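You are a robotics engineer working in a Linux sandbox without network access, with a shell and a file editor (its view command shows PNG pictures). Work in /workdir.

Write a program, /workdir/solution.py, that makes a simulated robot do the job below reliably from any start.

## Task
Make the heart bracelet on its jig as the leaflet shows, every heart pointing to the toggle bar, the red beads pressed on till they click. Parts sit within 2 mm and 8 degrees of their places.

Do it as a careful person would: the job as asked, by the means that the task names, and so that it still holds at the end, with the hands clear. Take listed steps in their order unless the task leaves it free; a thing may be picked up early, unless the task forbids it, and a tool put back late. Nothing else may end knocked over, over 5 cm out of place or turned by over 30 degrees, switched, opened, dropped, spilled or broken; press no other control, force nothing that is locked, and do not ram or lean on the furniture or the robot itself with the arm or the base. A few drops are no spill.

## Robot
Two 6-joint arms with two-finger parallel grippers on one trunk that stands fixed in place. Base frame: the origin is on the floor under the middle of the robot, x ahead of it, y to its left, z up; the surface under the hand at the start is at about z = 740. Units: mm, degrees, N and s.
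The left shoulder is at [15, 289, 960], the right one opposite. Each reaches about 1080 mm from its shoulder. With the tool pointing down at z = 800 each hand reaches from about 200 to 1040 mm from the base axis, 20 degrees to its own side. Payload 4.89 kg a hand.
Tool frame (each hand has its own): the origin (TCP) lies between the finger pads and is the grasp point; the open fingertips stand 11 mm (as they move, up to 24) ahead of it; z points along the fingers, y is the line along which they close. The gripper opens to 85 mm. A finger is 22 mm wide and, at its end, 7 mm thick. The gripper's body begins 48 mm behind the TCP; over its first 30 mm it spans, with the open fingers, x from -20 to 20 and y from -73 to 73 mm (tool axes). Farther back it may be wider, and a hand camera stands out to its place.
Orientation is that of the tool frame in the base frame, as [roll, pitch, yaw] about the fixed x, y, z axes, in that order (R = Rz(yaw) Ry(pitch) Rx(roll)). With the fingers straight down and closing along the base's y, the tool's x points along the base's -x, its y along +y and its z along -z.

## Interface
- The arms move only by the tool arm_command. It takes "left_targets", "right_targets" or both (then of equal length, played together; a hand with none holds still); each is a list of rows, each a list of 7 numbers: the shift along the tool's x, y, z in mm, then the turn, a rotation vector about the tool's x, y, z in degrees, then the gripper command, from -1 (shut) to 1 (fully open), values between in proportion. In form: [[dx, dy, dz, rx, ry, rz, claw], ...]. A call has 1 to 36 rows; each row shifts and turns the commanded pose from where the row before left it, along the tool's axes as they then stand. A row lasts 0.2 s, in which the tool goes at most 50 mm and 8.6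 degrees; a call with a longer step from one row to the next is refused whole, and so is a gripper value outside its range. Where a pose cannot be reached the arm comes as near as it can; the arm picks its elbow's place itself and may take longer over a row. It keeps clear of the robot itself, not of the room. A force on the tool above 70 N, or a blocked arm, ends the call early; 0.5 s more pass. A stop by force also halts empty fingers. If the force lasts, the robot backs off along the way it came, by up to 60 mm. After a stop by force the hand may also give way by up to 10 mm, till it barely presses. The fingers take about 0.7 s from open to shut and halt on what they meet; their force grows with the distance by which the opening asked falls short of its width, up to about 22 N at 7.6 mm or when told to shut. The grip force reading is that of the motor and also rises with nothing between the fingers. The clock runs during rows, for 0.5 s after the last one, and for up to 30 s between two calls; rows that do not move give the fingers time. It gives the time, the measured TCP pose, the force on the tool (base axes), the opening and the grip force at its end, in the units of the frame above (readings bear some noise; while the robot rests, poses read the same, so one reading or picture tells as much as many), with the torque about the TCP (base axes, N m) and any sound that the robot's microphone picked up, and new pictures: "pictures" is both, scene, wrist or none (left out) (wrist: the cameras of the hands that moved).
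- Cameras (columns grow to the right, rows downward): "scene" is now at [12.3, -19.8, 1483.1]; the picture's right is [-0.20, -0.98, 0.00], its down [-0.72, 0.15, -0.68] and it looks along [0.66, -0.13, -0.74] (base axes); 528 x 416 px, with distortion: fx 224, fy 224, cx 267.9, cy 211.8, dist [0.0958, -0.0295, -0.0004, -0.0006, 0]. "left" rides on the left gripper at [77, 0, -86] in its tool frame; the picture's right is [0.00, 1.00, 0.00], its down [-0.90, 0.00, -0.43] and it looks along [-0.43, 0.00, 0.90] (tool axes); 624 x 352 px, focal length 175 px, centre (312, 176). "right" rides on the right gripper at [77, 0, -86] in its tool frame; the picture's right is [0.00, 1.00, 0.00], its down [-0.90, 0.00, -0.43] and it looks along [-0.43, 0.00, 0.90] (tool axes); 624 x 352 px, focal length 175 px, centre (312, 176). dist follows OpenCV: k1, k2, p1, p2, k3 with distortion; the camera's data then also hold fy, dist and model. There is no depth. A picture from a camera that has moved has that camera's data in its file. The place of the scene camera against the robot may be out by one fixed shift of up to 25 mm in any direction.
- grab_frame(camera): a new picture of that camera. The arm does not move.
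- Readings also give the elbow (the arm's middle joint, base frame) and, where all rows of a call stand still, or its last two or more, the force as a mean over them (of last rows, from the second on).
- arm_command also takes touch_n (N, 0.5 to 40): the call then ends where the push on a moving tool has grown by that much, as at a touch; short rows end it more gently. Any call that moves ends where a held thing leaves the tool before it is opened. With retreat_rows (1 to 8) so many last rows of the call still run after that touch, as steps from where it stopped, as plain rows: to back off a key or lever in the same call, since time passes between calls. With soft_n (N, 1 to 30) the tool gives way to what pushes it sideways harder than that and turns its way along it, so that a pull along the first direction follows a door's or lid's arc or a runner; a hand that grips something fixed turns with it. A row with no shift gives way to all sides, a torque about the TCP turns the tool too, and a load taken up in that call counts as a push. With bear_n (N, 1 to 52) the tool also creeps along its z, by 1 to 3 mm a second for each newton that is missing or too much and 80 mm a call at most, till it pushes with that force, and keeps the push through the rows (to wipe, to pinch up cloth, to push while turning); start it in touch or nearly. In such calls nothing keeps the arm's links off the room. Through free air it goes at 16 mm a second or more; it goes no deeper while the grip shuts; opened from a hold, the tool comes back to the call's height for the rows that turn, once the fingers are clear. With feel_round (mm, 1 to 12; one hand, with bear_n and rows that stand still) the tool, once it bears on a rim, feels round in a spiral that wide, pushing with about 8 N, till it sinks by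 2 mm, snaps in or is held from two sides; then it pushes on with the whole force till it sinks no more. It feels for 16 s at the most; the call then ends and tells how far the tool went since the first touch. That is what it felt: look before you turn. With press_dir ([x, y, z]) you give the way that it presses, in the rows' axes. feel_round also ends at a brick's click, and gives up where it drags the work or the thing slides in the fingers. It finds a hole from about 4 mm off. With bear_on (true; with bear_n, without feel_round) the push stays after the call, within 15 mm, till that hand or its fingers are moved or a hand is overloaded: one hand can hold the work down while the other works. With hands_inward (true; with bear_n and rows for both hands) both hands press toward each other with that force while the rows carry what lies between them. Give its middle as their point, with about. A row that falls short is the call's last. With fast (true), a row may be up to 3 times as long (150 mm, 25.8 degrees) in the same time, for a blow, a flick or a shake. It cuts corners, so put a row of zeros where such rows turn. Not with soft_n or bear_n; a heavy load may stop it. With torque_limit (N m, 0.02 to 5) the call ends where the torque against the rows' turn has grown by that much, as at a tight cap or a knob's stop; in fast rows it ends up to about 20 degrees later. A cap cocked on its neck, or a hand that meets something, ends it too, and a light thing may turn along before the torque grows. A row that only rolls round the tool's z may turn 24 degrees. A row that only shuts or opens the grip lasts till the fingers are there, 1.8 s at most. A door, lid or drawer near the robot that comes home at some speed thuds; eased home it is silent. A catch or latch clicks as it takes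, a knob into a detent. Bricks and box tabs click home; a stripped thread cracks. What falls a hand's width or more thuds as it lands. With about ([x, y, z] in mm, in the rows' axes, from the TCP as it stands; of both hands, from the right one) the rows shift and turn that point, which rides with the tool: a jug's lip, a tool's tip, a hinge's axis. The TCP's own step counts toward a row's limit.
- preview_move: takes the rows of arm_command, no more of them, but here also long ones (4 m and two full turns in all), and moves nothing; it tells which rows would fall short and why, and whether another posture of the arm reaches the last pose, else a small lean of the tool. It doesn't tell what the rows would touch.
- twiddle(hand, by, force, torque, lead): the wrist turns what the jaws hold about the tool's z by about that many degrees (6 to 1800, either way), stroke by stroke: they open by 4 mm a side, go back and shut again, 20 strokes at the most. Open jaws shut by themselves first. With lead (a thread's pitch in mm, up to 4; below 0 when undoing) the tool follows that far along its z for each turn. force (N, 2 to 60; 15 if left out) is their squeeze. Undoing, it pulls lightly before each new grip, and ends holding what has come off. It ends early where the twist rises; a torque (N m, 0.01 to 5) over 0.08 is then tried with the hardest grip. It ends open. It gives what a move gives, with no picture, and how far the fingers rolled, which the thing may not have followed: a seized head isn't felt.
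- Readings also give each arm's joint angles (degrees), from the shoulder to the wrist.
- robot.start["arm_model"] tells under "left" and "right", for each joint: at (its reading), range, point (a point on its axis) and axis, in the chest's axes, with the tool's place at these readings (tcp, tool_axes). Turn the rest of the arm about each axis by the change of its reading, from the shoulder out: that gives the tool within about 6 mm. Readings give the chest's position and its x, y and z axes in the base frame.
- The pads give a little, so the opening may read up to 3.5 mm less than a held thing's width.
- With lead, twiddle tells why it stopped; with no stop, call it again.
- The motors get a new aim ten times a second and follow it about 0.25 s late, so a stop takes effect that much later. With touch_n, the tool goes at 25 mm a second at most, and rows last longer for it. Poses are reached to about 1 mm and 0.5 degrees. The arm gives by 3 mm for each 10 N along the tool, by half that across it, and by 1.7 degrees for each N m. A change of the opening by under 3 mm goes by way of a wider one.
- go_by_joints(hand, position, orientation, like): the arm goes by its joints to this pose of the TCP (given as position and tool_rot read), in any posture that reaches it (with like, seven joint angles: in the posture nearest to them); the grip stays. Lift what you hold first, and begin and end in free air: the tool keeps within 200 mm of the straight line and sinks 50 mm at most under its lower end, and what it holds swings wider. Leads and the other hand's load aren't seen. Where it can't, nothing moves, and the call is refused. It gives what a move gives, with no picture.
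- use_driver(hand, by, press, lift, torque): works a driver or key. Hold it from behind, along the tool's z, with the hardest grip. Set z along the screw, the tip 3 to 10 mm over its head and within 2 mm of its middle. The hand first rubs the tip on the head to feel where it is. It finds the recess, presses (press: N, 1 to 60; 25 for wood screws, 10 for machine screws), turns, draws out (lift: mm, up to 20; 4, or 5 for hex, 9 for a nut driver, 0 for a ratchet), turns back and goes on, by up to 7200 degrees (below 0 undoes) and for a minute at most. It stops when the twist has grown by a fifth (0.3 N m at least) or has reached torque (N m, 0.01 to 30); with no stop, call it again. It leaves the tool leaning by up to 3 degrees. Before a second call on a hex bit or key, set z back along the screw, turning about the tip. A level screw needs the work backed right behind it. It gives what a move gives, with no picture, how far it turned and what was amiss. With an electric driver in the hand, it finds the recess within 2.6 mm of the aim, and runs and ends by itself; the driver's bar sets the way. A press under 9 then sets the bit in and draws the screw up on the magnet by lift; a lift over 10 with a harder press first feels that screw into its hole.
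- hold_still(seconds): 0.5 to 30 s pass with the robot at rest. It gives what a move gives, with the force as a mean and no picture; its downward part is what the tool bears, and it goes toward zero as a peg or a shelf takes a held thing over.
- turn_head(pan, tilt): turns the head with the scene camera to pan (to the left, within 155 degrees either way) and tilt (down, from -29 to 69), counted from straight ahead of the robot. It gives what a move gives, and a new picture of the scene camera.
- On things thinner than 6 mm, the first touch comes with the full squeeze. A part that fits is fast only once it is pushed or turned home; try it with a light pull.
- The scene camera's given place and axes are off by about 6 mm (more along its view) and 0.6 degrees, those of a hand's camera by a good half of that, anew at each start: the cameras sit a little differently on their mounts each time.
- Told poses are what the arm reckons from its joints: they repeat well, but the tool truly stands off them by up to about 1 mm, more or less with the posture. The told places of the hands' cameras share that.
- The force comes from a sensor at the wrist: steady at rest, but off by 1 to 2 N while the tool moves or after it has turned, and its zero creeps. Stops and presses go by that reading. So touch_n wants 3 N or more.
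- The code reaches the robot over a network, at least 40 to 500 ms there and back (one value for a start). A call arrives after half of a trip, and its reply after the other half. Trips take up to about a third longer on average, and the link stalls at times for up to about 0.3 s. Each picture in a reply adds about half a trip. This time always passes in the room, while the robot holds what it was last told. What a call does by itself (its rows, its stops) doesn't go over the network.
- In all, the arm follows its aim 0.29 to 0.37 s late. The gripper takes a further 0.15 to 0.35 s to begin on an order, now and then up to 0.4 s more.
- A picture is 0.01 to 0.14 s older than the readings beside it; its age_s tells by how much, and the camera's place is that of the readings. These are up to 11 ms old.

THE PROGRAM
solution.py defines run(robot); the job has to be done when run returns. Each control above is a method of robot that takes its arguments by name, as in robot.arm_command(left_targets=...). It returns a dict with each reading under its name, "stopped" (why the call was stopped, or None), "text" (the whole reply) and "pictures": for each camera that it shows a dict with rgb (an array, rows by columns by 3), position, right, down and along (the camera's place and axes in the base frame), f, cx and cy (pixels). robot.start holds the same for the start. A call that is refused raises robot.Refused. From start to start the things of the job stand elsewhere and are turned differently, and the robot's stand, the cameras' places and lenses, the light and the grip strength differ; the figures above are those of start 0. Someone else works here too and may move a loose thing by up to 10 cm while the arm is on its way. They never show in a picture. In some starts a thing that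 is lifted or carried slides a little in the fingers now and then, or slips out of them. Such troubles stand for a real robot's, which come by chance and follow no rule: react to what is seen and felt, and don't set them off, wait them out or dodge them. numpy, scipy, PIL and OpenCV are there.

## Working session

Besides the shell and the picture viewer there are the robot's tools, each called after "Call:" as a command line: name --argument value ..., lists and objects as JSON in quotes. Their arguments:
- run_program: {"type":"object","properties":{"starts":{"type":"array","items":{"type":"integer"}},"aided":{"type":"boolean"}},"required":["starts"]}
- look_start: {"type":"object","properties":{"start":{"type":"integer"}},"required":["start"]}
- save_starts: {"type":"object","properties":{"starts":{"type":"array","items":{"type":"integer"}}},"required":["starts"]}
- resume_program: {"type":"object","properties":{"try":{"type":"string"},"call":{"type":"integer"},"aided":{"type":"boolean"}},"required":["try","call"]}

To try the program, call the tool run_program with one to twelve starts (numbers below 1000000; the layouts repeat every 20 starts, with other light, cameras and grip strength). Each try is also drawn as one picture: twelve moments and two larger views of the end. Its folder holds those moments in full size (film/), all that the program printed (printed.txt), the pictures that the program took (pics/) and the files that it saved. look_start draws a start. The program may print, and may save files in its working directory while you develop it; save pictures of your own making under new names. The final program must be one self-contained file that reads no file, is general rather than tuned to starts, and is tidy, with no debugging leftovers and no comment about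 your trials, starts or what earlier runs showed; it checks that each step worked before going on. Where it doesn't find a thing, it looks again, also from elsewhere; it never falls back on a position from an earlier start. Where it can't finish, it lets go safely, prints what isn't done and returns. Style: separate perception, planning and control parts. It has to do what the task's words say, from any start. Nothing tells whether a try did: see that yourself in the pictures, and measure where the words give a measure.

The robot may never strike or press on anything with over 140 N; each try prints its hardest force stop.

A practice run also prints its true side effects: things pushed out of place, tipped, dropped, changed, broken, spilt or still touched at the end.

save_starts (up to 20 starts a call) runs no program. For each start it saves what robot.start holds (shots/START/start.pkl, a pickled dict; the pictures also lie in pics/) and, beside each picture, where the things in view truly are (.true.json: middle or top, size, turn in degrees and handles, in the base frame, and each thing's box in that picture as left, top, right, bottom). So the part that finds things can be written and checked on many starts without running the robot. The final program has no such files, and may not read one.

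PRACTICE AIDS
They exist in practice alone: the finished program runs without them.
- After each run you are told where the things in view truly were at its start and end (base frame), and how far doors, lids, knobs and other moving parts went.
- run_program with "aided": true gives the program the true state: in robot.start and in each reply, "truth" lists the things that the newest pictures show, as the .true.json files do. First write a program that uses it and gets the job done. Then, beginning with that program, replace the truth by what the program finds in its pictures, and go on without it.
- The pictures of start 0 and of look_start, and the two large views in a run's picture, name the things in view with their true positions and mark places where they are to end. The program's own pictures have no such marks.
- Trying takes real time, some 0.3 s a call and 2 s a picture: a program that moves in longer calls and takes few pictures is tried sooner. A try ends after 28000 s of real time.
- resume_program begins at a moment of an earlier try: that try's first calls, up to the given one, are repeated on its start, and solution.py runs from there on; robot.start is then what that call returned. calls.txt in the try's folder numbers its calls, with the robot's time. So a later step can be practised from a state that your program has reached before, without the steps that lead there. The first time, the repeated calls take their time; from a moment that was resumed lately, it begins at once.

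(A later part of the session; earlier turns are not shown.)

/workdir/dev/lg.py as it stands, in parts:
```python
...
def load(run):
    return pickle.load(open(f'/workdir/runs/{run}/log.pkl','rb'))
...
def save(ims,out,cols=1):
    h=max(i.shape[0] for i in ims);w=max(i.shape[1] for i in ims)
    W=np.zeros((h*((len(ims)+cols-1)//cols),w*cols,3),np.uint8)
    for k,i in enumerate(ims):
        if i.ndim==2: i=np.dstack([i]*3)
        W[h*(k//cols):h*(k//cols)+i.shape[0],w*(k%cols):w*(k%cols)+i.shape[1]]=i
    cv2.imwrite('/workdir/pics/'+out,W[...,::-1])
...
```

View /workdir/pics/a.png

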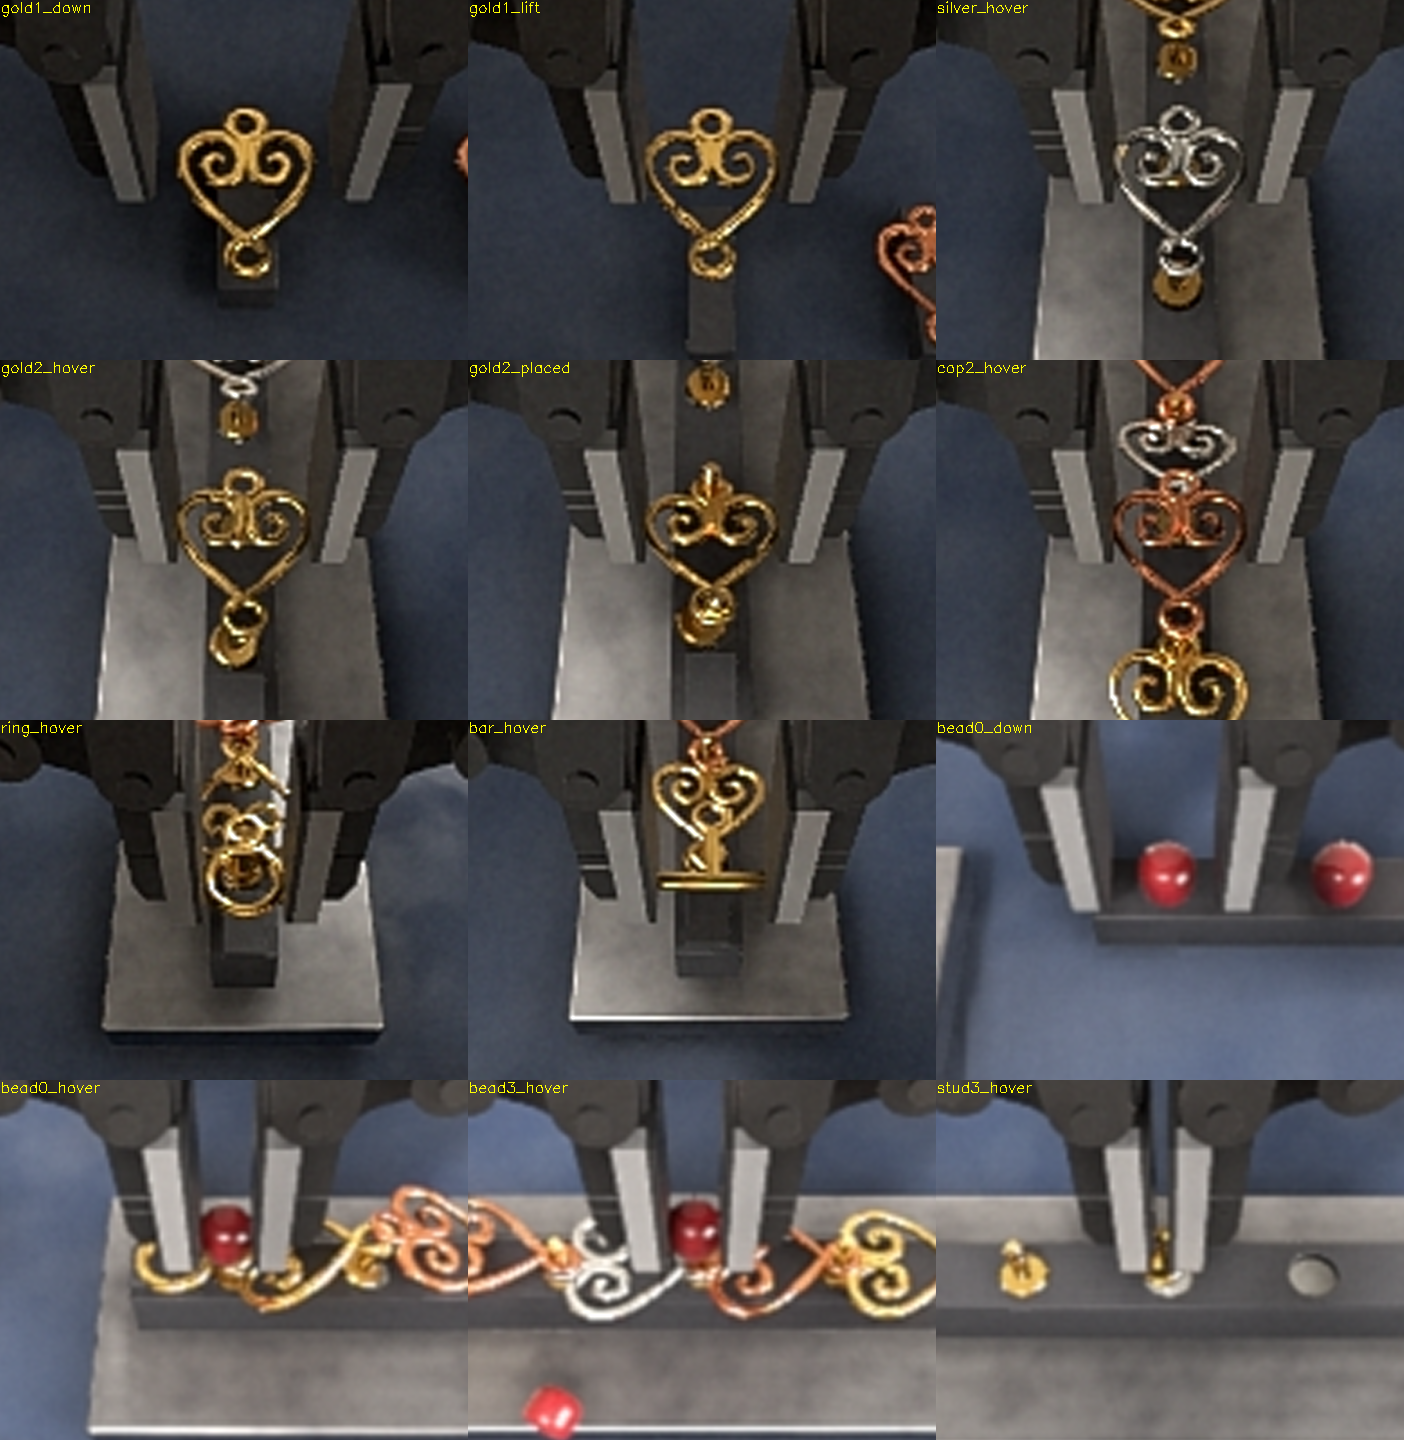

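```bash
cd /workdir && cat > dev/e7.py <<'EOF'
def run(robot):
    rng=np.random.default_rng(int(abs(robot.start['left_position'][0])*10))
    H=['left','right']
    def pose(r,h): return np.array(r[h+'_position'])
    p={h:pose(robot.start,h) for h in H};log=[]
    def do(d,tag):
        rows={h:[[float(-v[0]),float(v[1]),float(-v[2]),0,0,0,1.] for v in d[h]] for h in H}
        r=robot.arm_command(left_targets=rows['left'],right_targets=rows['right'])
        for h in H:
            p[h]=p[h]+np.sum(d[h],0);log.append((tag,h,np.array(d[h]),p[h].copy(),pose(r,h),r[h+'_tool_rot']))
    do({h:[np.round((np.array([620,y,860])-p[h])/10,0)]*10 for h in H for y in [260 if h=='left' else -260]},'long')
    for i in range(36):
        do({h:[np.round(rng.uniform(-6,6,3),1)] for h in H},'rand')
    for i in range(8):
        do({h:[np.array([0,0,(-1)**i*1.])]*8 for h in H},'vert')
    for i in range(3):
        do({h:[np.array([.04,.14,.004])]*36 for h in H},'tiny')
    pickle.dump(log,open('log.pkl','wb'))
    for l in log[-24:]: print(l[0],l[1],l[4]-l[3])
EOF
cat dev/base.py dev/e7.py > solution.py
```

```text
(no output)
```

Call:
run_program --starts '[1,4,12]' --aided true

```text
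start 1: the program ran to its end; ended at 91 s after 48 calls; force stops 0; side effects: none; picture: runs/010_start1/film.png
truly, at the start (base frame, mm): gold heart link middle [665.0, 355.0, 762.0], turned -180.0 degrees; copper heart link middle [665.0, 295.0, 762.0], turned -180.0 degrees; silver heart link middle [665.0, 235.0, 762.0], turned -180.0 degrees; copper heart link middle [585.0, 325.0, 762.0], turned -180.0 degrees; gold heart link middle [585.0, 265.0, 762.0], turned -180.0 degrees; toggle bar middle [587.0, 205.0, 762.0], turned -180.0 degrees; toggle ring middle [585.0, 385.0, 762.0], turned 180.0 degrees; cap bead middle [665.0, -198.0, 766.0], turned -90.0 degrees; cap bead middle [665.0, -234.0, 766.0], turned -90.0 degrees; cap bead middle [665.0, -270.0, 766.0], turned -90.0 degrees; bracelet jig middle [640.0, 70.0, 765.0], turned -90.0 degrees; work board middle [650.0, 70.0, 750.0], turned -90.0 degrees; leaflet middle [920.0, 70.0, 873.0], turned -90.0 degrees
truly, at the end (base frame, mm): link stud middle [585.0, -90.0, 765.0], turned -90.0 degrees; link stud middle [585.0, -126.0, 765.0], turned -90.0 degrees; link stud middle [585.0, -162.0, 765.0], turned -90.0 degrees; link stud middle [585.0, -198.0, 765.0], turned -90.0 degrees; link stud middle [585.0, -234.0, 765.0], turned -90.0 degrees; link stud middle [585.0, -270.0, 765.0], turned -90.0 degrees; gold heart link middle [665.0, 355.0, 762.0], turned -180.0 degrees; copper heart link middle [665.0, 295.0, 762.0], turned -180.0 degrees; silver heart link middle [665.0, 235.0, 762.0], turned -180.0 degrees; copper heart link middle [585.0, 325.0, 762.0], turned -180.0 degrees; gold heart link middle [585.0, 265.0, 762.0], turned -180.0 degrees; toggle bar middle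 [587.0, 205.0, 762.0], turned -180.0 degrees; toggle ring middle [585.0, 385.0, 762.0], turned 180.0 degrees; cap bead middle [665.0, -90.0, 766.0], turned -90.0 degrees; cap bead middle [665.0, -126.0, 766.0], turned -90.0 degrees; cap bead middle [665.0, -162.0, 766.0], turned -90.0 degrees
rand left [-0.1 -0.  -0. ]
rand right [-0.2  0.4 -0.1]
vert left [-0.4 -0.3  0.1]
vert right [-0.2  0.3  0.3]
vert left [-0.1 -0.1 -0.5]
vert right [-0.4  0.3 -0.4]
vert left [ 0.  -0.3  0.1]
vert right [-0.5  0.3 -0.3]
vert left [ 0.4 -0.4  0.5]
vert right [-0.2  0.5 -0.2]
vert left [ 0.3 -0.7 -0.4]
vert right [-0.3  0.3  0.1]
vert left [-0.3  0.2 -0. ]
vert right [-0.3  0.5  0.2]
vert left [-0.3  0.2  0.1]
vert right [-0.1  0.5 -0.3]
vert left [-0.1 -0.3 -0.1]
vert right [-0.3  0.5  0.3]
tiny left [-1.64 -1.34 -0.04]
tiny right [-2.04 -1.44  0.16]
tiny left [-3.18 -3.28 -0.09]
tiny right [-3.48 -2.48  0.01]
tiny left [-4.62 -4.42 -0.33]
tiny right [-4.22 -4.52 -0.13]

start 4: the program ran to its end; ended at 94 s after 48 calls; force stops 0; side effects: none; picture: runs/010_start4/film.png
truly, at the start (base frame, mm): gold heart link middle [665.0, 205.0, 762.0], turned -180.0 degrees; copper heart link middle [665.0, 145.0, 762.0], turned -180.0 degrees; silver heart link middle [665.0, 85.0, 762.0], turned -180.0 degrees; copper heart link middle [585.0, 175.0, 762.0], turned -180.0 degrees; gold heart link middle [585.0, 115.0, 762.0], turned -180.0 degrees; toggle bar middle [587.0, 55.0, 762.0], turned -180.0 degrees; toggle ring middle [585.0, 235.0, 762.0], turned 180.0 degrees; cap bead middle [665.0, -240.0, 766.0], turned -90.0 degrees; cap bead middle [665.0, -276.0, 766.0], turned -90.0 degrees; cap bead middle [665.0, -312.0, 766.0], turned -90.0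 degrees; cap bead middle [665.0, -348.0, 766.0], turned -90.0 degrees; cap bead middle [665.0, -384.0, 766.0], turned -90.0 degrees; cap bead middle [665.0, -420.0, 766.0], turned -90.0 degrees; bracelet jig middle [640.0, -80.0, 765.0], turned -90.0 degrees; work board middle [650.0, -80.0, 750.0], turned -90.0 degrees
truly, at the end (base frame, mm): link stud middle [585.0, -240.0, 765.0], turned -90.0 degrees; link stud middle [585.0, -276.0, 765.0], turned -90.0 degrees; link stud middle [585.0, -312.0, 765.0], turned -90.0 degrees; link stud middle [585.0, -348.0, 765.0], turned -90.0 degrees; link stud middle [585.0, -384.0, 765.0], turned -90.0 degrees; link stud middle [585.0, -420.0, 765.0], turned -90.0 degrees; gold heart link middle [665.0, 205.0, 762.0], turned -180.0 degrees; copper heart link middle [665.0, 145.0, 762.0], turned -180.0 degrees; silver heart link middle [665.0, 85.0, 762.0], turned -180.0 degrees; copper heart link middle [585.0, 175.0, 762.0], turned -180.0 degrees; gold heart link middle [585.0, 115.0, 762.0], turned -180.0 degrees; toggle bar middle [587.0, 55.0, 762.0], turned -180.0 degrees; toggle ring middle [585.0, 235.0, 762.0], turned 180.0 degrees; cap bead middle [665.0, -240.0, 766.0], turned -90.0 degrees; cap bead middle [665.0, -276.0, 766.0], turned -90.0 degrees; cap bead middle [665.0, -312.0, 766.0], turned -90.0 degrees
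rand left [0.5 0.4 0.5]
rand right [ 0.5  0.2 -0.4]
vert left [-0.4  0.5  0.3]
vert right [ 0.3  0.2 -0.5]
vert left [ 0.4  0.2 -0. ]
vert right [ 0.3  0.4 -0.1]
vert left [-0.1  0.1  0.2]
vert right [0.  0.1 0. ]
vert left [0.4 0.2 0.6]
vert right [ 0.1 -0.1  0.2]
vert left [-0.2  0.4 -0. ]
vert right [0.  0.2 0.1]
vert left [0.4 0.4 0.6]
vert right [0.1 0.  0. ]
vert left [-0.   0.6  0.2]
vert right [-0.2  0.   0.1]
vert left [0.3 0.5 0.6]
vert right [-0.1  0.1 -0.1]
tiny left [-1.64 -1.44  0.76]
tiny right [-0.84 -1.04 -0.04]
tiny left [-2.88 -2.68  0.31]
tiny right [-3.08 -2.98  0.01]
tiny left [-4.82 -3.62  0.27]
tiny right [-4.12 -4.12 -0.03]

start 12: the program ran to its end; ended at 76 s after 48 calls; force stops 0; side effects: none; picture: runs/010_start12/film.png
truly, at the start (base frame, mm): gold heart link middle [715.0, 255.0, 762.0], turned -180.0 degrees; copper heart link middle [715.0, 195.0, 762.0], turned -180.0 degrees; silver heart link middle [715.0, 135.0, 762.0], turned -180.0 degrees; copper heart link middle [635.0, 225.0, 762.0], turned -180.0 degrees; gold heart link middle [635.0, 165.0, 762.0], turned -180.0 degrees; toggle bar middle [637.0, 105.0, 762.0], turned -180.0 degrees; toggle ring middle [635.0, 285.0, 762.0], turned -180.0 degrees; bracelet jig middle [690.0, -30.0, 765.0], turned -90.0 degrees; work board middle [700.0, -30.0, 750.0], turned -90.0 degrees
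truly, at the end (base frame, mm): link stud middle [635.0, -190.0, 765.0], turned -90.0 degrees; link stud middle [635.0, -226.0, 765.0], turned -90.0 degrees; link stud middle [635.0, -262.0, 765.0], turned -90.0 degrees; link stud middle [635.0, -298.0, 765.0], turned -90.0 degrees; link stud middle [635.0, -334.0, 765.0], turned -90.0 degrees; link stud middle [635.0, -370.0, 765.0], turned -90.0 degrees; gold heart link middle [715.0, 255.0, 762.0], turned -180.0 degrees; copper heart link middle [715.0, 195.0, 762.0], turned -180.0 degrees; silver heart link middle [715.0, 135.0, 762.0], turned -180.0 degrees; copper heart link middle [635.0, 225.0, 762.0], turned -180.0 degrees; gold heart link middle [635.0, 165.0, 762.0], turned -180.0 degrees; toggle bar middle [637.0, 105.0, 762.0], turned -180.0 degrees; toggle ring middle [635.0, 285.0, 762.0], turned -180.0 degrees; cap bead middle [715.0, -226.0, 766.0], turned -90.0 degrees; cap bead middle [715.0, -262.0, 766.0], turned -90.0 degrees; cap bead middle [715.0, -298.0, 766.0], turned -90.0 degrees
rand left [0.1 0.  0.3]
rand right [-1.1 -0.3  0.1]
vert left [-0.2 -0.3  0.2]
vert right [-0.6 -0.5 -0.3]
vert left [-0.3 -0.2  0. ]
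vert right [-0.7 -0.7 -0. ]
vert left [-0.1 -0.3  0.1]
vert right [-0.5 -0.5 -0.3]
vert left [-0.1 -0.4 -0.3]
vert right [-0.8 -0.5  0.2]
vert left [-0.5 -0.6 -0.2]
vert right [-0.4 -0.3 -0.4]
vert left [-0.5 -0.5 -0.3]
vert right [-0.5 -0.4 -0. ]
vert left [ 0.2 -0.5  0.4]
vert right [-0.6 -0.5 -0.2]
vert left [ 0.3 -0.4 -0.1]
vert right [-0.6 -0.3  0.2]
tiny left [-1.64 -1.74 -0.14]
tiny right [-1.54 -2.24 -0.04]
tiny left [-2.78 -2.68 -0.39]
tiny right [-3.68 -3.28 -0.09]
tiny left [-5.02 -4.42 -0.73]
tiny right [-4.62 -5.52 -0.43]
```

```bash
cd /workdir; ls runs; ls -l --time-style=full-iso runs/01[012]*/solution.py runs/01[012]*/printed.txt | cut -c24-
```

```text
002_start1
003_start1
004_start1
005_start1
006_start1
007_start1
008_start1
009_start1
010_start1
010_start12
010_start4
t  678 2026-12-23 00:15:13.225588843 +0000 runs/010_start1/printed.txt
t 4444 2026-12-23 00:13:54.593540481 +0000 runs/010_start1/solution.py
t  675 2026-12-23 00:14:56.119038567 +0000 runs/010_start12/printed.txt
t 4444 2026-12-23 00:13:53.103956545 +0000 runs/010_start12/solution.py
t  657 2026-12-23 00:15:21.759307937 +0000 runs/010_start4/printed.txt
t 4444 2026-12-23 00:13:57.949275651 +0000 runs/010_start4/solution.py
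```

```bash
cd /workdir; python3 -c "
import pickle,numpy as np
np.set_printoptions(precision=2,suppress=True,linewidth=160)
try:
    import matplotlib; print('mpl')
except Exception as e: print(e)
allr=[]
for s in [1,4,12]:
    log=pickle.load(open(f'runs/010_start{s}/log.pkl','rb'))
    for h in ['left','right']:
        l=[x for x in log if x[1]==h and x[0]=='rand']
        d=np.array([x[2][0] for x in l]);c=np.array([x[3] for x in l]);m=np.array([x[4] for x in l]);e=m-c
        print(s,h,'mean',e.mean(0),'std',e.std(0),'grid',np.abs(np.exp(2j*np.pi*m).mean(0)),'step grid',np.abs(np.exp(2j*np.pi*np.diff(m,axis=0)).mean(0)))
        e=e-e.mean(0)
        for a in range(3):
            for i in range(1,len(l)): allr.append((a,d[i,a],e[i-1,a],e[i,a]))
A=np.array(allr);np.save('/tmp/A.npy',A)
want=A[:,1]-A[:,2];got=want+A[:,3]
import cv2
im=np.full((500,1400,3),255,np.uint8)
for k in range(-7,8): cv2.line(im,(700+k*100,0),(700+k*100,500),(200,200,200))
for k in (-.5,0,.5): cv2.line(im,(0,int(250-k*250)),(1400,int(250-k*250)),(200,200,200))
for a,w,e in zip(A[:,0],want,A[:,3]): cv2.circle(im,(int(700+w*100),int(250-e*250)),3,[(0,0,255),(0,160,0),(255,0,0)][int(a)],-1)
cv2.imwrite('pics/a.png',im)
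"
```

```text
No module named 'matplotlib'
1 left mean [0.02 0.04 0.16] std [0.32 0.28 0.3 ] grid [0.24 0.33 0.17] step grid [0.13 0.11 0.18]
1 right mean [-0.18  0.18 -0.14] std [0.22 0.19 0.25] grid [0.08 0.03 0.08] step grid [0.22 0.16 0.05]
4 left mean [-0.06  0.31  0.29] std [0.3  0.3  0.26] grid [0.28 0.05 0.22] step grid [0.18 0.25 0.14]
4 right mean [ 0.11  0.11 -0.14] std [0.28 0.31 0.29] grid [0.26 0.1  0.18] step grid [0.06 0.14 0.08]
12 left mean [-0.02 -0.06  0.01] std [0.29 0.22 0.27] grid [0.07 0.04 0.22] step grid [0.3  0.1  0.17]
12 right mean [-0.55 -0.34 -0.02] std [0.32 0.26 0.27] grid [0.14 0.05 0.31] step grid [0.13 0.15 0.07]
```

View /workdir/pics/a.png

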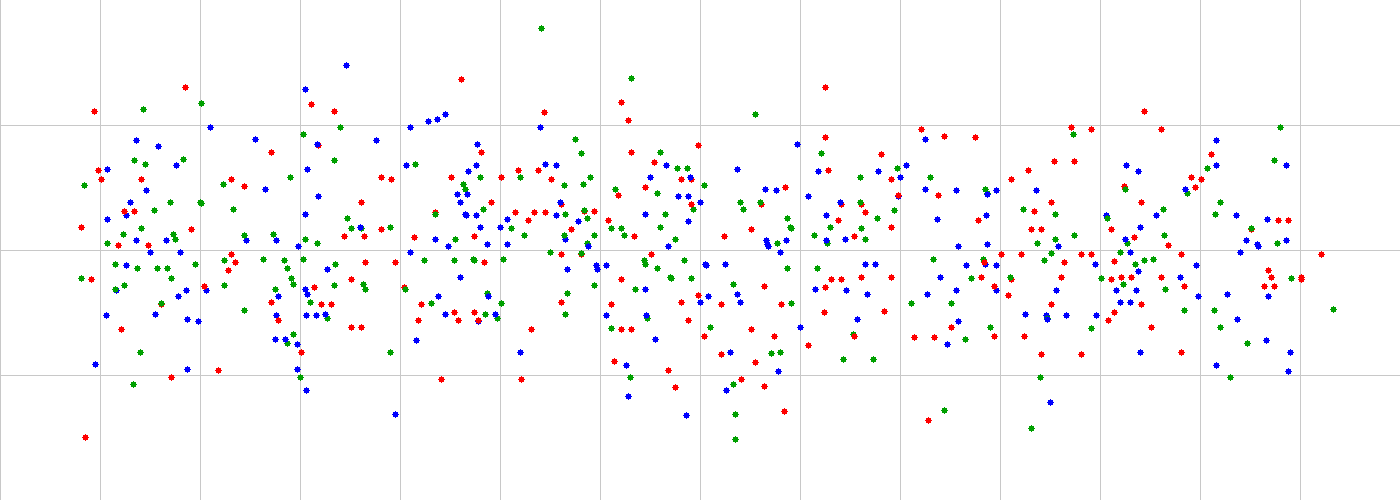

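```bash
cd /workdir && cat > dev/v1.py <<'EOF'
import numpy as np, pickle, cv2
from scipy.spatial.transform import Rotation as Rot
from scipy.optimize import least_squares
from scipy.ndimage import map_coordinates, gaussian_filter1d
np.set_printoptions(precision=2, suppress=True, linewidth=200)
DOWN = np.array([[-1.,0,0],[0,1,0],[0,0,-1]])
def Rz(d): return Rot.from_euler('z', d, degrees=True).as_matrix()
def Ry(d): return Rot.from_euler('y', d, degrees=True).as_matrix()
def claw(mm): return float(np.clip(mm/85*2-1,-1,1))
UP=np.array([0,0,1.])
BASE={'left':np.array([60,420.]),'right':np.array([60,-420.])}
LOG=[]
class Cam:
    def __init__(s,p,corr=np.zeros(6)):
        A=np.stack([p['right'],p['down'],p['along']],1)
        U,_,Vt=np.linalg.svd(A);A=U@Vt
        s.pos=p['position']+A@corr[:3]; s.A=A@Rot.from_rotvec(corr[3:],degrees=True).as_matrix()
        s.f=p['f'];s.c=np.array([p['cx']-.5,p['cy']-.5]);s.rgb=p['rgb']
    def proj(s,X):
        d=(np.asarray(X,float)-s.pos)@s.A
        return s.c+s.f*d[...,:2]/d[...,2:]
    def rect(s,c,hx,hy,res):
        xs=c[0]-np.arange(-hx,hx+1e-6,res);ys=c[1]-np.arange(-hy,hy+1e-6,res)
        G=np.stack([*np.meshgrid(xs,ys,indexing='ij'),np.full((len(xs),len(ys)),c[2])],-1)
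        uv=s.proj(G).astype(np.float32)
        return cv2.remap(s.rgb,uv[...,0],uv[...,1],cv2.INTER_CUBIC),G
def find_disc(c,X,r=5.0,search=7):
    res=.25
    im,G=c.rect(X,search+r+3,search+r+3,res)
    g=im.astype(np.float32).mean(2)
    k=np.arange(-(r+2),r+2+1e-6,res);rr=np.hypot(*np.meshgrid(k,k))
    s=cv2.matchTemplate(g,(rr<r).astype(np.float32),cv2.TM_CCOEFF_NORMED);i,j=np.unravel_index(s.argmax(),s.shape)
    if s.max()<0.75: return None
    P=G[i+len(k)//2,j+len(k)//2].copy()
    gray=c.rgb.astype(np.float32).mean(2)
    a=np.arange(32)*2*np.pi/32;rs=np.arange(r-2,r+2,.1)
    for it in range(2):
        uv=c.proj(P+np.stack([np.cos(a),np.sin(a),0*a],-1)[:,None]*rs[None,:,None])
        if uv.min()<1 or uv[...,0].max()>622 or uv[...,1].max()>350: return None
        pr=map_coordinates(gray,[uv[...,1],uv[...,0]],order=3)
        d=-gaussian_filter1d(pr,2.5,axis=1,order=1,mode='nearest')
        w=np.clip(d-0.5*d.max(1,keepdims=True),0,None)
        e=(w*rs).sum(1)/(w.sum(1)+1e-9)
        B=np.stack([a*0+1,np.cos(a),np.sin(a),np.cos(2*a),np.sin(2*a)],1)
        q=np.linalg.lstsq(B,e,rcond=None)[0];P[:2]+=q[1:3]
    return None if np.std(B@q-e)>0.2 else c.proj(P)
class Arm:
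    def __init__(s, robot, hand):
        s.robot=robot; s.hand=hand; s.last=robot.start
        s.g=claw(robot.start[hand+'_opening']); s.cp=s.p; s.cR=s.R; s.rng=np.random.default_rng(0)
    @property
    def p(s): return np.array(s.last[s.hand+'_position'],float)
    @property
    def R(s): return Rot.from_euler('xyz',s.last[s.hand+'_tool_rot'],degrees=True).as_matrix()
    @property
    def F(s): return np.array(s.last.get(s.hand+'_mean force',s.last[s.hand+'_force']),float)
    def rows(s,p,R,step=45,rstep=8):
        rv=Rot.from_matrix(s.cR.T@R).as_rotvec(degrees=True)
        turn=23 if np.linalg.norm(rv[:2])<.2 and np.linalg.norm(p-s.cp)<.2 else rstep
        n=int(max(1,np.ceil(np.linalg.norm(p-s.cp)/step),np.ceil(np.linalg.norm(rv)/turn)))
        out=[]
        for i in range(n,0,-1):
            d=np.round(s.cR.T@(p-s.cp)/i,1);w=np.round(Rot.from_matrix(s.cR.T@R).as_rotvec(degrees=True)/i,1)
            out.append([*map(float,d),*map(float,w),s.g])
            s.cp=s.cp+s.cR@d;s.cR=s.cR@Rot.from_rotvec(w,degrees=True).as_matrix()
        return out
    def go(s,p=None,R=None,mm=None,step=45,look=None,wait=0,show=False,via=(),free=True,**kw):
        p=s.cp if p is None else np.array(p,float); R=s.cR if R is None else R
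        if mm is not None: s.g=claw(mm)
        p0=s.cp;rows=[];moved=np.zeros(3)
        for v,Q in [(v,s.cR) for v in via]+[(p,R)]:
            moved+=np.abs(v-s.cp);rows+=s.rows(np.array(v,float),Q,step)
        rows+=[[0,0,0,0,0,0,s.g]]*wait
        while rows:
            k=dict(kw)
            if look and len(rows)<=36: k['pictures']='wrist'
            s.last=s.robot.arm_command(**{s.hand+'_targets':rows[:36]},**k); rows=rows[36:]
            if s.last['stopped']:
                d=(p-p0)/(np.linalg.norm(p-p0)+1e-9);s.cp=p0+d*((s.p-p0)@d);show=True
                break
        else:
            if free and 'touch_n' not in kw: s.cp=s.cp+.25*(s.p-s.cp)*(moved>1.5)
        if look: LOG.append((look,s.last))
        if show: s.show(p)
        return s.last
    def by(s,d,**k): return s.go(s.cp+np.array(d,float),**k)
    def fine(s,p,n=8,tol=.2):
        p=np.array(p,float);log=[s.p-p]
        for i in range(n):
            e=(p-s.p)*[1,1,0];off=np.abs(e)>tol
            if not off.any() and abs(p[2]-s.p[2])<1: break
            q=np.where(off,p,s.cp);q[2]=p[2]
            s.go(q,via=[q-off*np.sign(e)*s.rng.uniform(1.6,2.6)]);log.append(s.p-p)
        print('   fine',len(log),' '.join(f'({e[0]:.1f} {e[1]:.1f})' for e in log))
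    def show(s,p):
        r=s.last;h=s.hand
        extra=[l[:90] for l in r['text'].split('\n') if not l.startswith(('time','left','right','chest','head'))]
        print(f"t={r['time']:.1f} {h[0]} aim={p} pos={r[h+'_position']} rot={r[h+'_tool_rot']} F={s.F} o={r[h+'_opening']} gf={r[h+'_grasp_force']} {extra or ''}")
def things(r,name): return [t for t in r.get('truth',[]) if name in t['name']]
def near(r,name,X):
    ts=things(r,name)
    return min(ts,key=lambda t:np.linalg.norm(np.array(t['centre'])-X)) if ts else None
def fmt(t,X): return 'none' if t is None else f"{t['name']} d={np.array(t['centre'])-X} yaw={t['yaw']} tilt={t['tilt']} z={t['foot_top_z']}"
def calibrate(A,J):
    V=[]
    for yaw,dx in [(0,60),(0,0),(90,0),(90,50),(-90,50),(-90,0)]:
        p=J+Rz(yaw)@[dx,0,0]+UP*822;v=p[:2]-BASE[A.hand];p[:2]=BASE[A.hand]+v*min(1,885/np.linalg.norm(v))
        V.append(A.go(p,Rz(yaw)@DOWN,look=f'cal_{A.hand}_{yaw}_{dx}',wait=1)['pictures'][A.hand])
    p=J+[0,64 if A.hand=='left' else -64,0]
    A.go(p+UP*809,DOWN,mm=0,wait=1);A.go(p+UP*798,step=1.2,touch_n=3);z=A.p[2]-23.7-1;A.by(UP*20)
    obs=[(n,k,find_disc(Cam(P),J+[0,80-32*k,778])) for n,P in enumerate(V) for k in range(6)]
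    obs=[o for o in obs if o[2] is not None]
    def resid(x):
        cams=[Cam(P,x[:6]) for P in V]
        return np.array([cams[n].proj(J+[x[6],x[7],z]+(80-32*k)*np.array([np.radians(x[8]),1,np.radians(x[9])]))-uv for n,k,uv in obs])
    s=least_squares(lambda x:np.r_[resid(x).ravel()/.15,x[:3]/3,x[3:6]/.35,x[9]/.1],np.zeros(10),loss='soft_l1')
    print('cal',A.hand,len(obs),s.x,'z',z-778,'rms',resid(s.x).std(0));LOG.append(('calib',(A.hand,s.x,z)))
    return np.array([s.x[6],s.x[7],z-778])
def run(robot):
    try: job(robot)
    finally: pickle.dump(LOG,open('log.pkl','wb'))
def job(robot):
    LOG.append(('start',robot.start))
    J=np.array(things(robot.start,'silver')[0]['centre'])-[25,165,762]
    L=Arm(robot,'left');R=Arm(robot,'right')
    park={'left':J+[-130,330,950],'right':J+[-130,-380,950]}
    R.go(park['right'])
    L.go(J+[0,120,920],look='survey_left');oL=calibrate(L,J);L.go(park['left'],mm=40)
    R.go(J+[0,-150,920],look='survey_right');oR=calibrate(R,J)
    def source(A,name,X,o,tag,mm):
        r=A.go(X*[1,1,0]+o+[25,0,820],DOWN,mm=mm,look=tag+'_src',wait=1);t=near(r,name,X)
        print(tag,fmt(t,X));return np.array(t['centre'])*[1,1,0]+o
    for k in range(6):
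        tag=f'stud{k}';S=source(R,'stud',J+[-55,-160-36*k,765],oR,tag,12)+[6,0,0];P=J+oR+[6,80-32*k,0]
        R.go(S+UP*788,via=[S+UP*805]);R.fine(S+UP*788,tol=.3,n=3)
        R.go(mm=0,wait=2,look=tag+'_grip',show=True);d=R.p-S-UP*788
        P=P+[d[0],0,d[2]]
        r=R.go(P+UP*812,via=[S+UP*820,P+UP*820],look=tag+'_hover',show=True);print('   held',fmt(near(r,'stud',R.p-oR),R.p-oR))
        R.fine(P+UP*812)
        R.by([0,0,-8],step=1.5,touch_n=3,show=True);print('   err',R.p-P-UP*806)
        R.go(mm=12,wait=2)
        r=R.by([0,0,18],look=tag+'_after');X=J+[0,80-32*k,783];print('   set',fmt(near(r,'stud',X),X))
    R.go(park['right'],mm=22)
    for tag,name,src,gx,dst,yaw,z,w in [('gold1','gold',[25,285],6.5,64,90,0,29),('silver','silver',[25,165],6.5,0,90,0,29),('gold2','gold',[-55,195],6.5,-64,90,0,29),
                                  ('cop1','copper',[25,225],6.5,32,90,2.2,29),('cop2','copper',[-55,255],6.5,-32,90,2.2,29),
                                  ('ring','ring',[-55,315],-4.1,80+9,-90,2.2,18),('bar','bar',[-53,135],-10.3,-80-6.9,90,2.2,24)]:
        S=source(L,name,J+[*src,762],oL,tag,w+9)+[gx,0,0];P=J+oL+[0,dst,0]+Rz(yaw)@[gx,0,0]
        L.go(S+UP*783,via=[S+UP*800])
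        L.go(mm=0,wait=2,look=tag+'_grip',show=True);d=L.p-S-UP*783
        P=P+Rz(yaw)@[d[0],0,d[2]]
        L.go(P+UP*822,Rz(yaw)@DOWN,via=[S+UP*822])
        r=L.go(P+UP*814,look=tag+'_hover',show=True);print('   held',fmt(near(r,name,L.p-oL),L.p-oL))
        L.fine(P+UP*814)
        L.go(L.cp*[1,1,0]+UP*(P[2]+801.5+z),step=2,touch_n=3,show=True);print('   err',L.p-P-UP*(801+z))
        L.go(mm=w+8,wait=2)
        r=L.by([0,0,22],look=tag+'_after');X=J+[0,dst,780+z];print('   set',fmt(near(r,name,X),X))
    L.go(J+[30,0,825],DOWN,look='links',mm=85)
    L.go(park['left'])
    for k in range(6):
        tag=f'bead{k}';S=source(R,'bead',J+[25,-160-36*k,766],oR,tag,22)+[3,0,0];P=J+oR+[3,80-32*k,0]
        R.go(S+UP*787.5,via=[S+UP*805])
        R.go(mm=0,wait=2,look=tag+'_grip',show=True);d=R.p-S-UP*787.5
        P=P+[d[0],0,d[2]]
        r=R.go(P+UP*818.5,via=[S+UP*825,P+UP*825],look=tag+'_hover',show=True);print('   held',fmt(near(r,'bead',R.p-oR),R.p-oR))
        R.fine(P+UP*818.5)
        R.by([0,0,-11],step=1.5,touch_n=3,show=True);print('   err',R.p-P-UP*809.5)
        for i in range(8):
            R.by([0,0,-2],wait=2,free=False,show=True)
            if 'click' in R.last['text']: break
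        R.go(R.cp*[1,1,0]+UP*R.p[2],free=False)
        R.go(mm=22,wait=2)
        r=R.by([0,0,18],look=tag+'_after');X=J+[0,80-32*k,788];print('   set',fmt(near(r,'bead',X),X))
    r=R.go(J+[30,0,835],mm=85,look='done')
    for t in r['truth']:
        if t['size'][0]<50: print('  ',fmt(t,J))
    R.go(park['right'])
EOF
cp dev/v1.py solution.py
```

```text
(no output)
```

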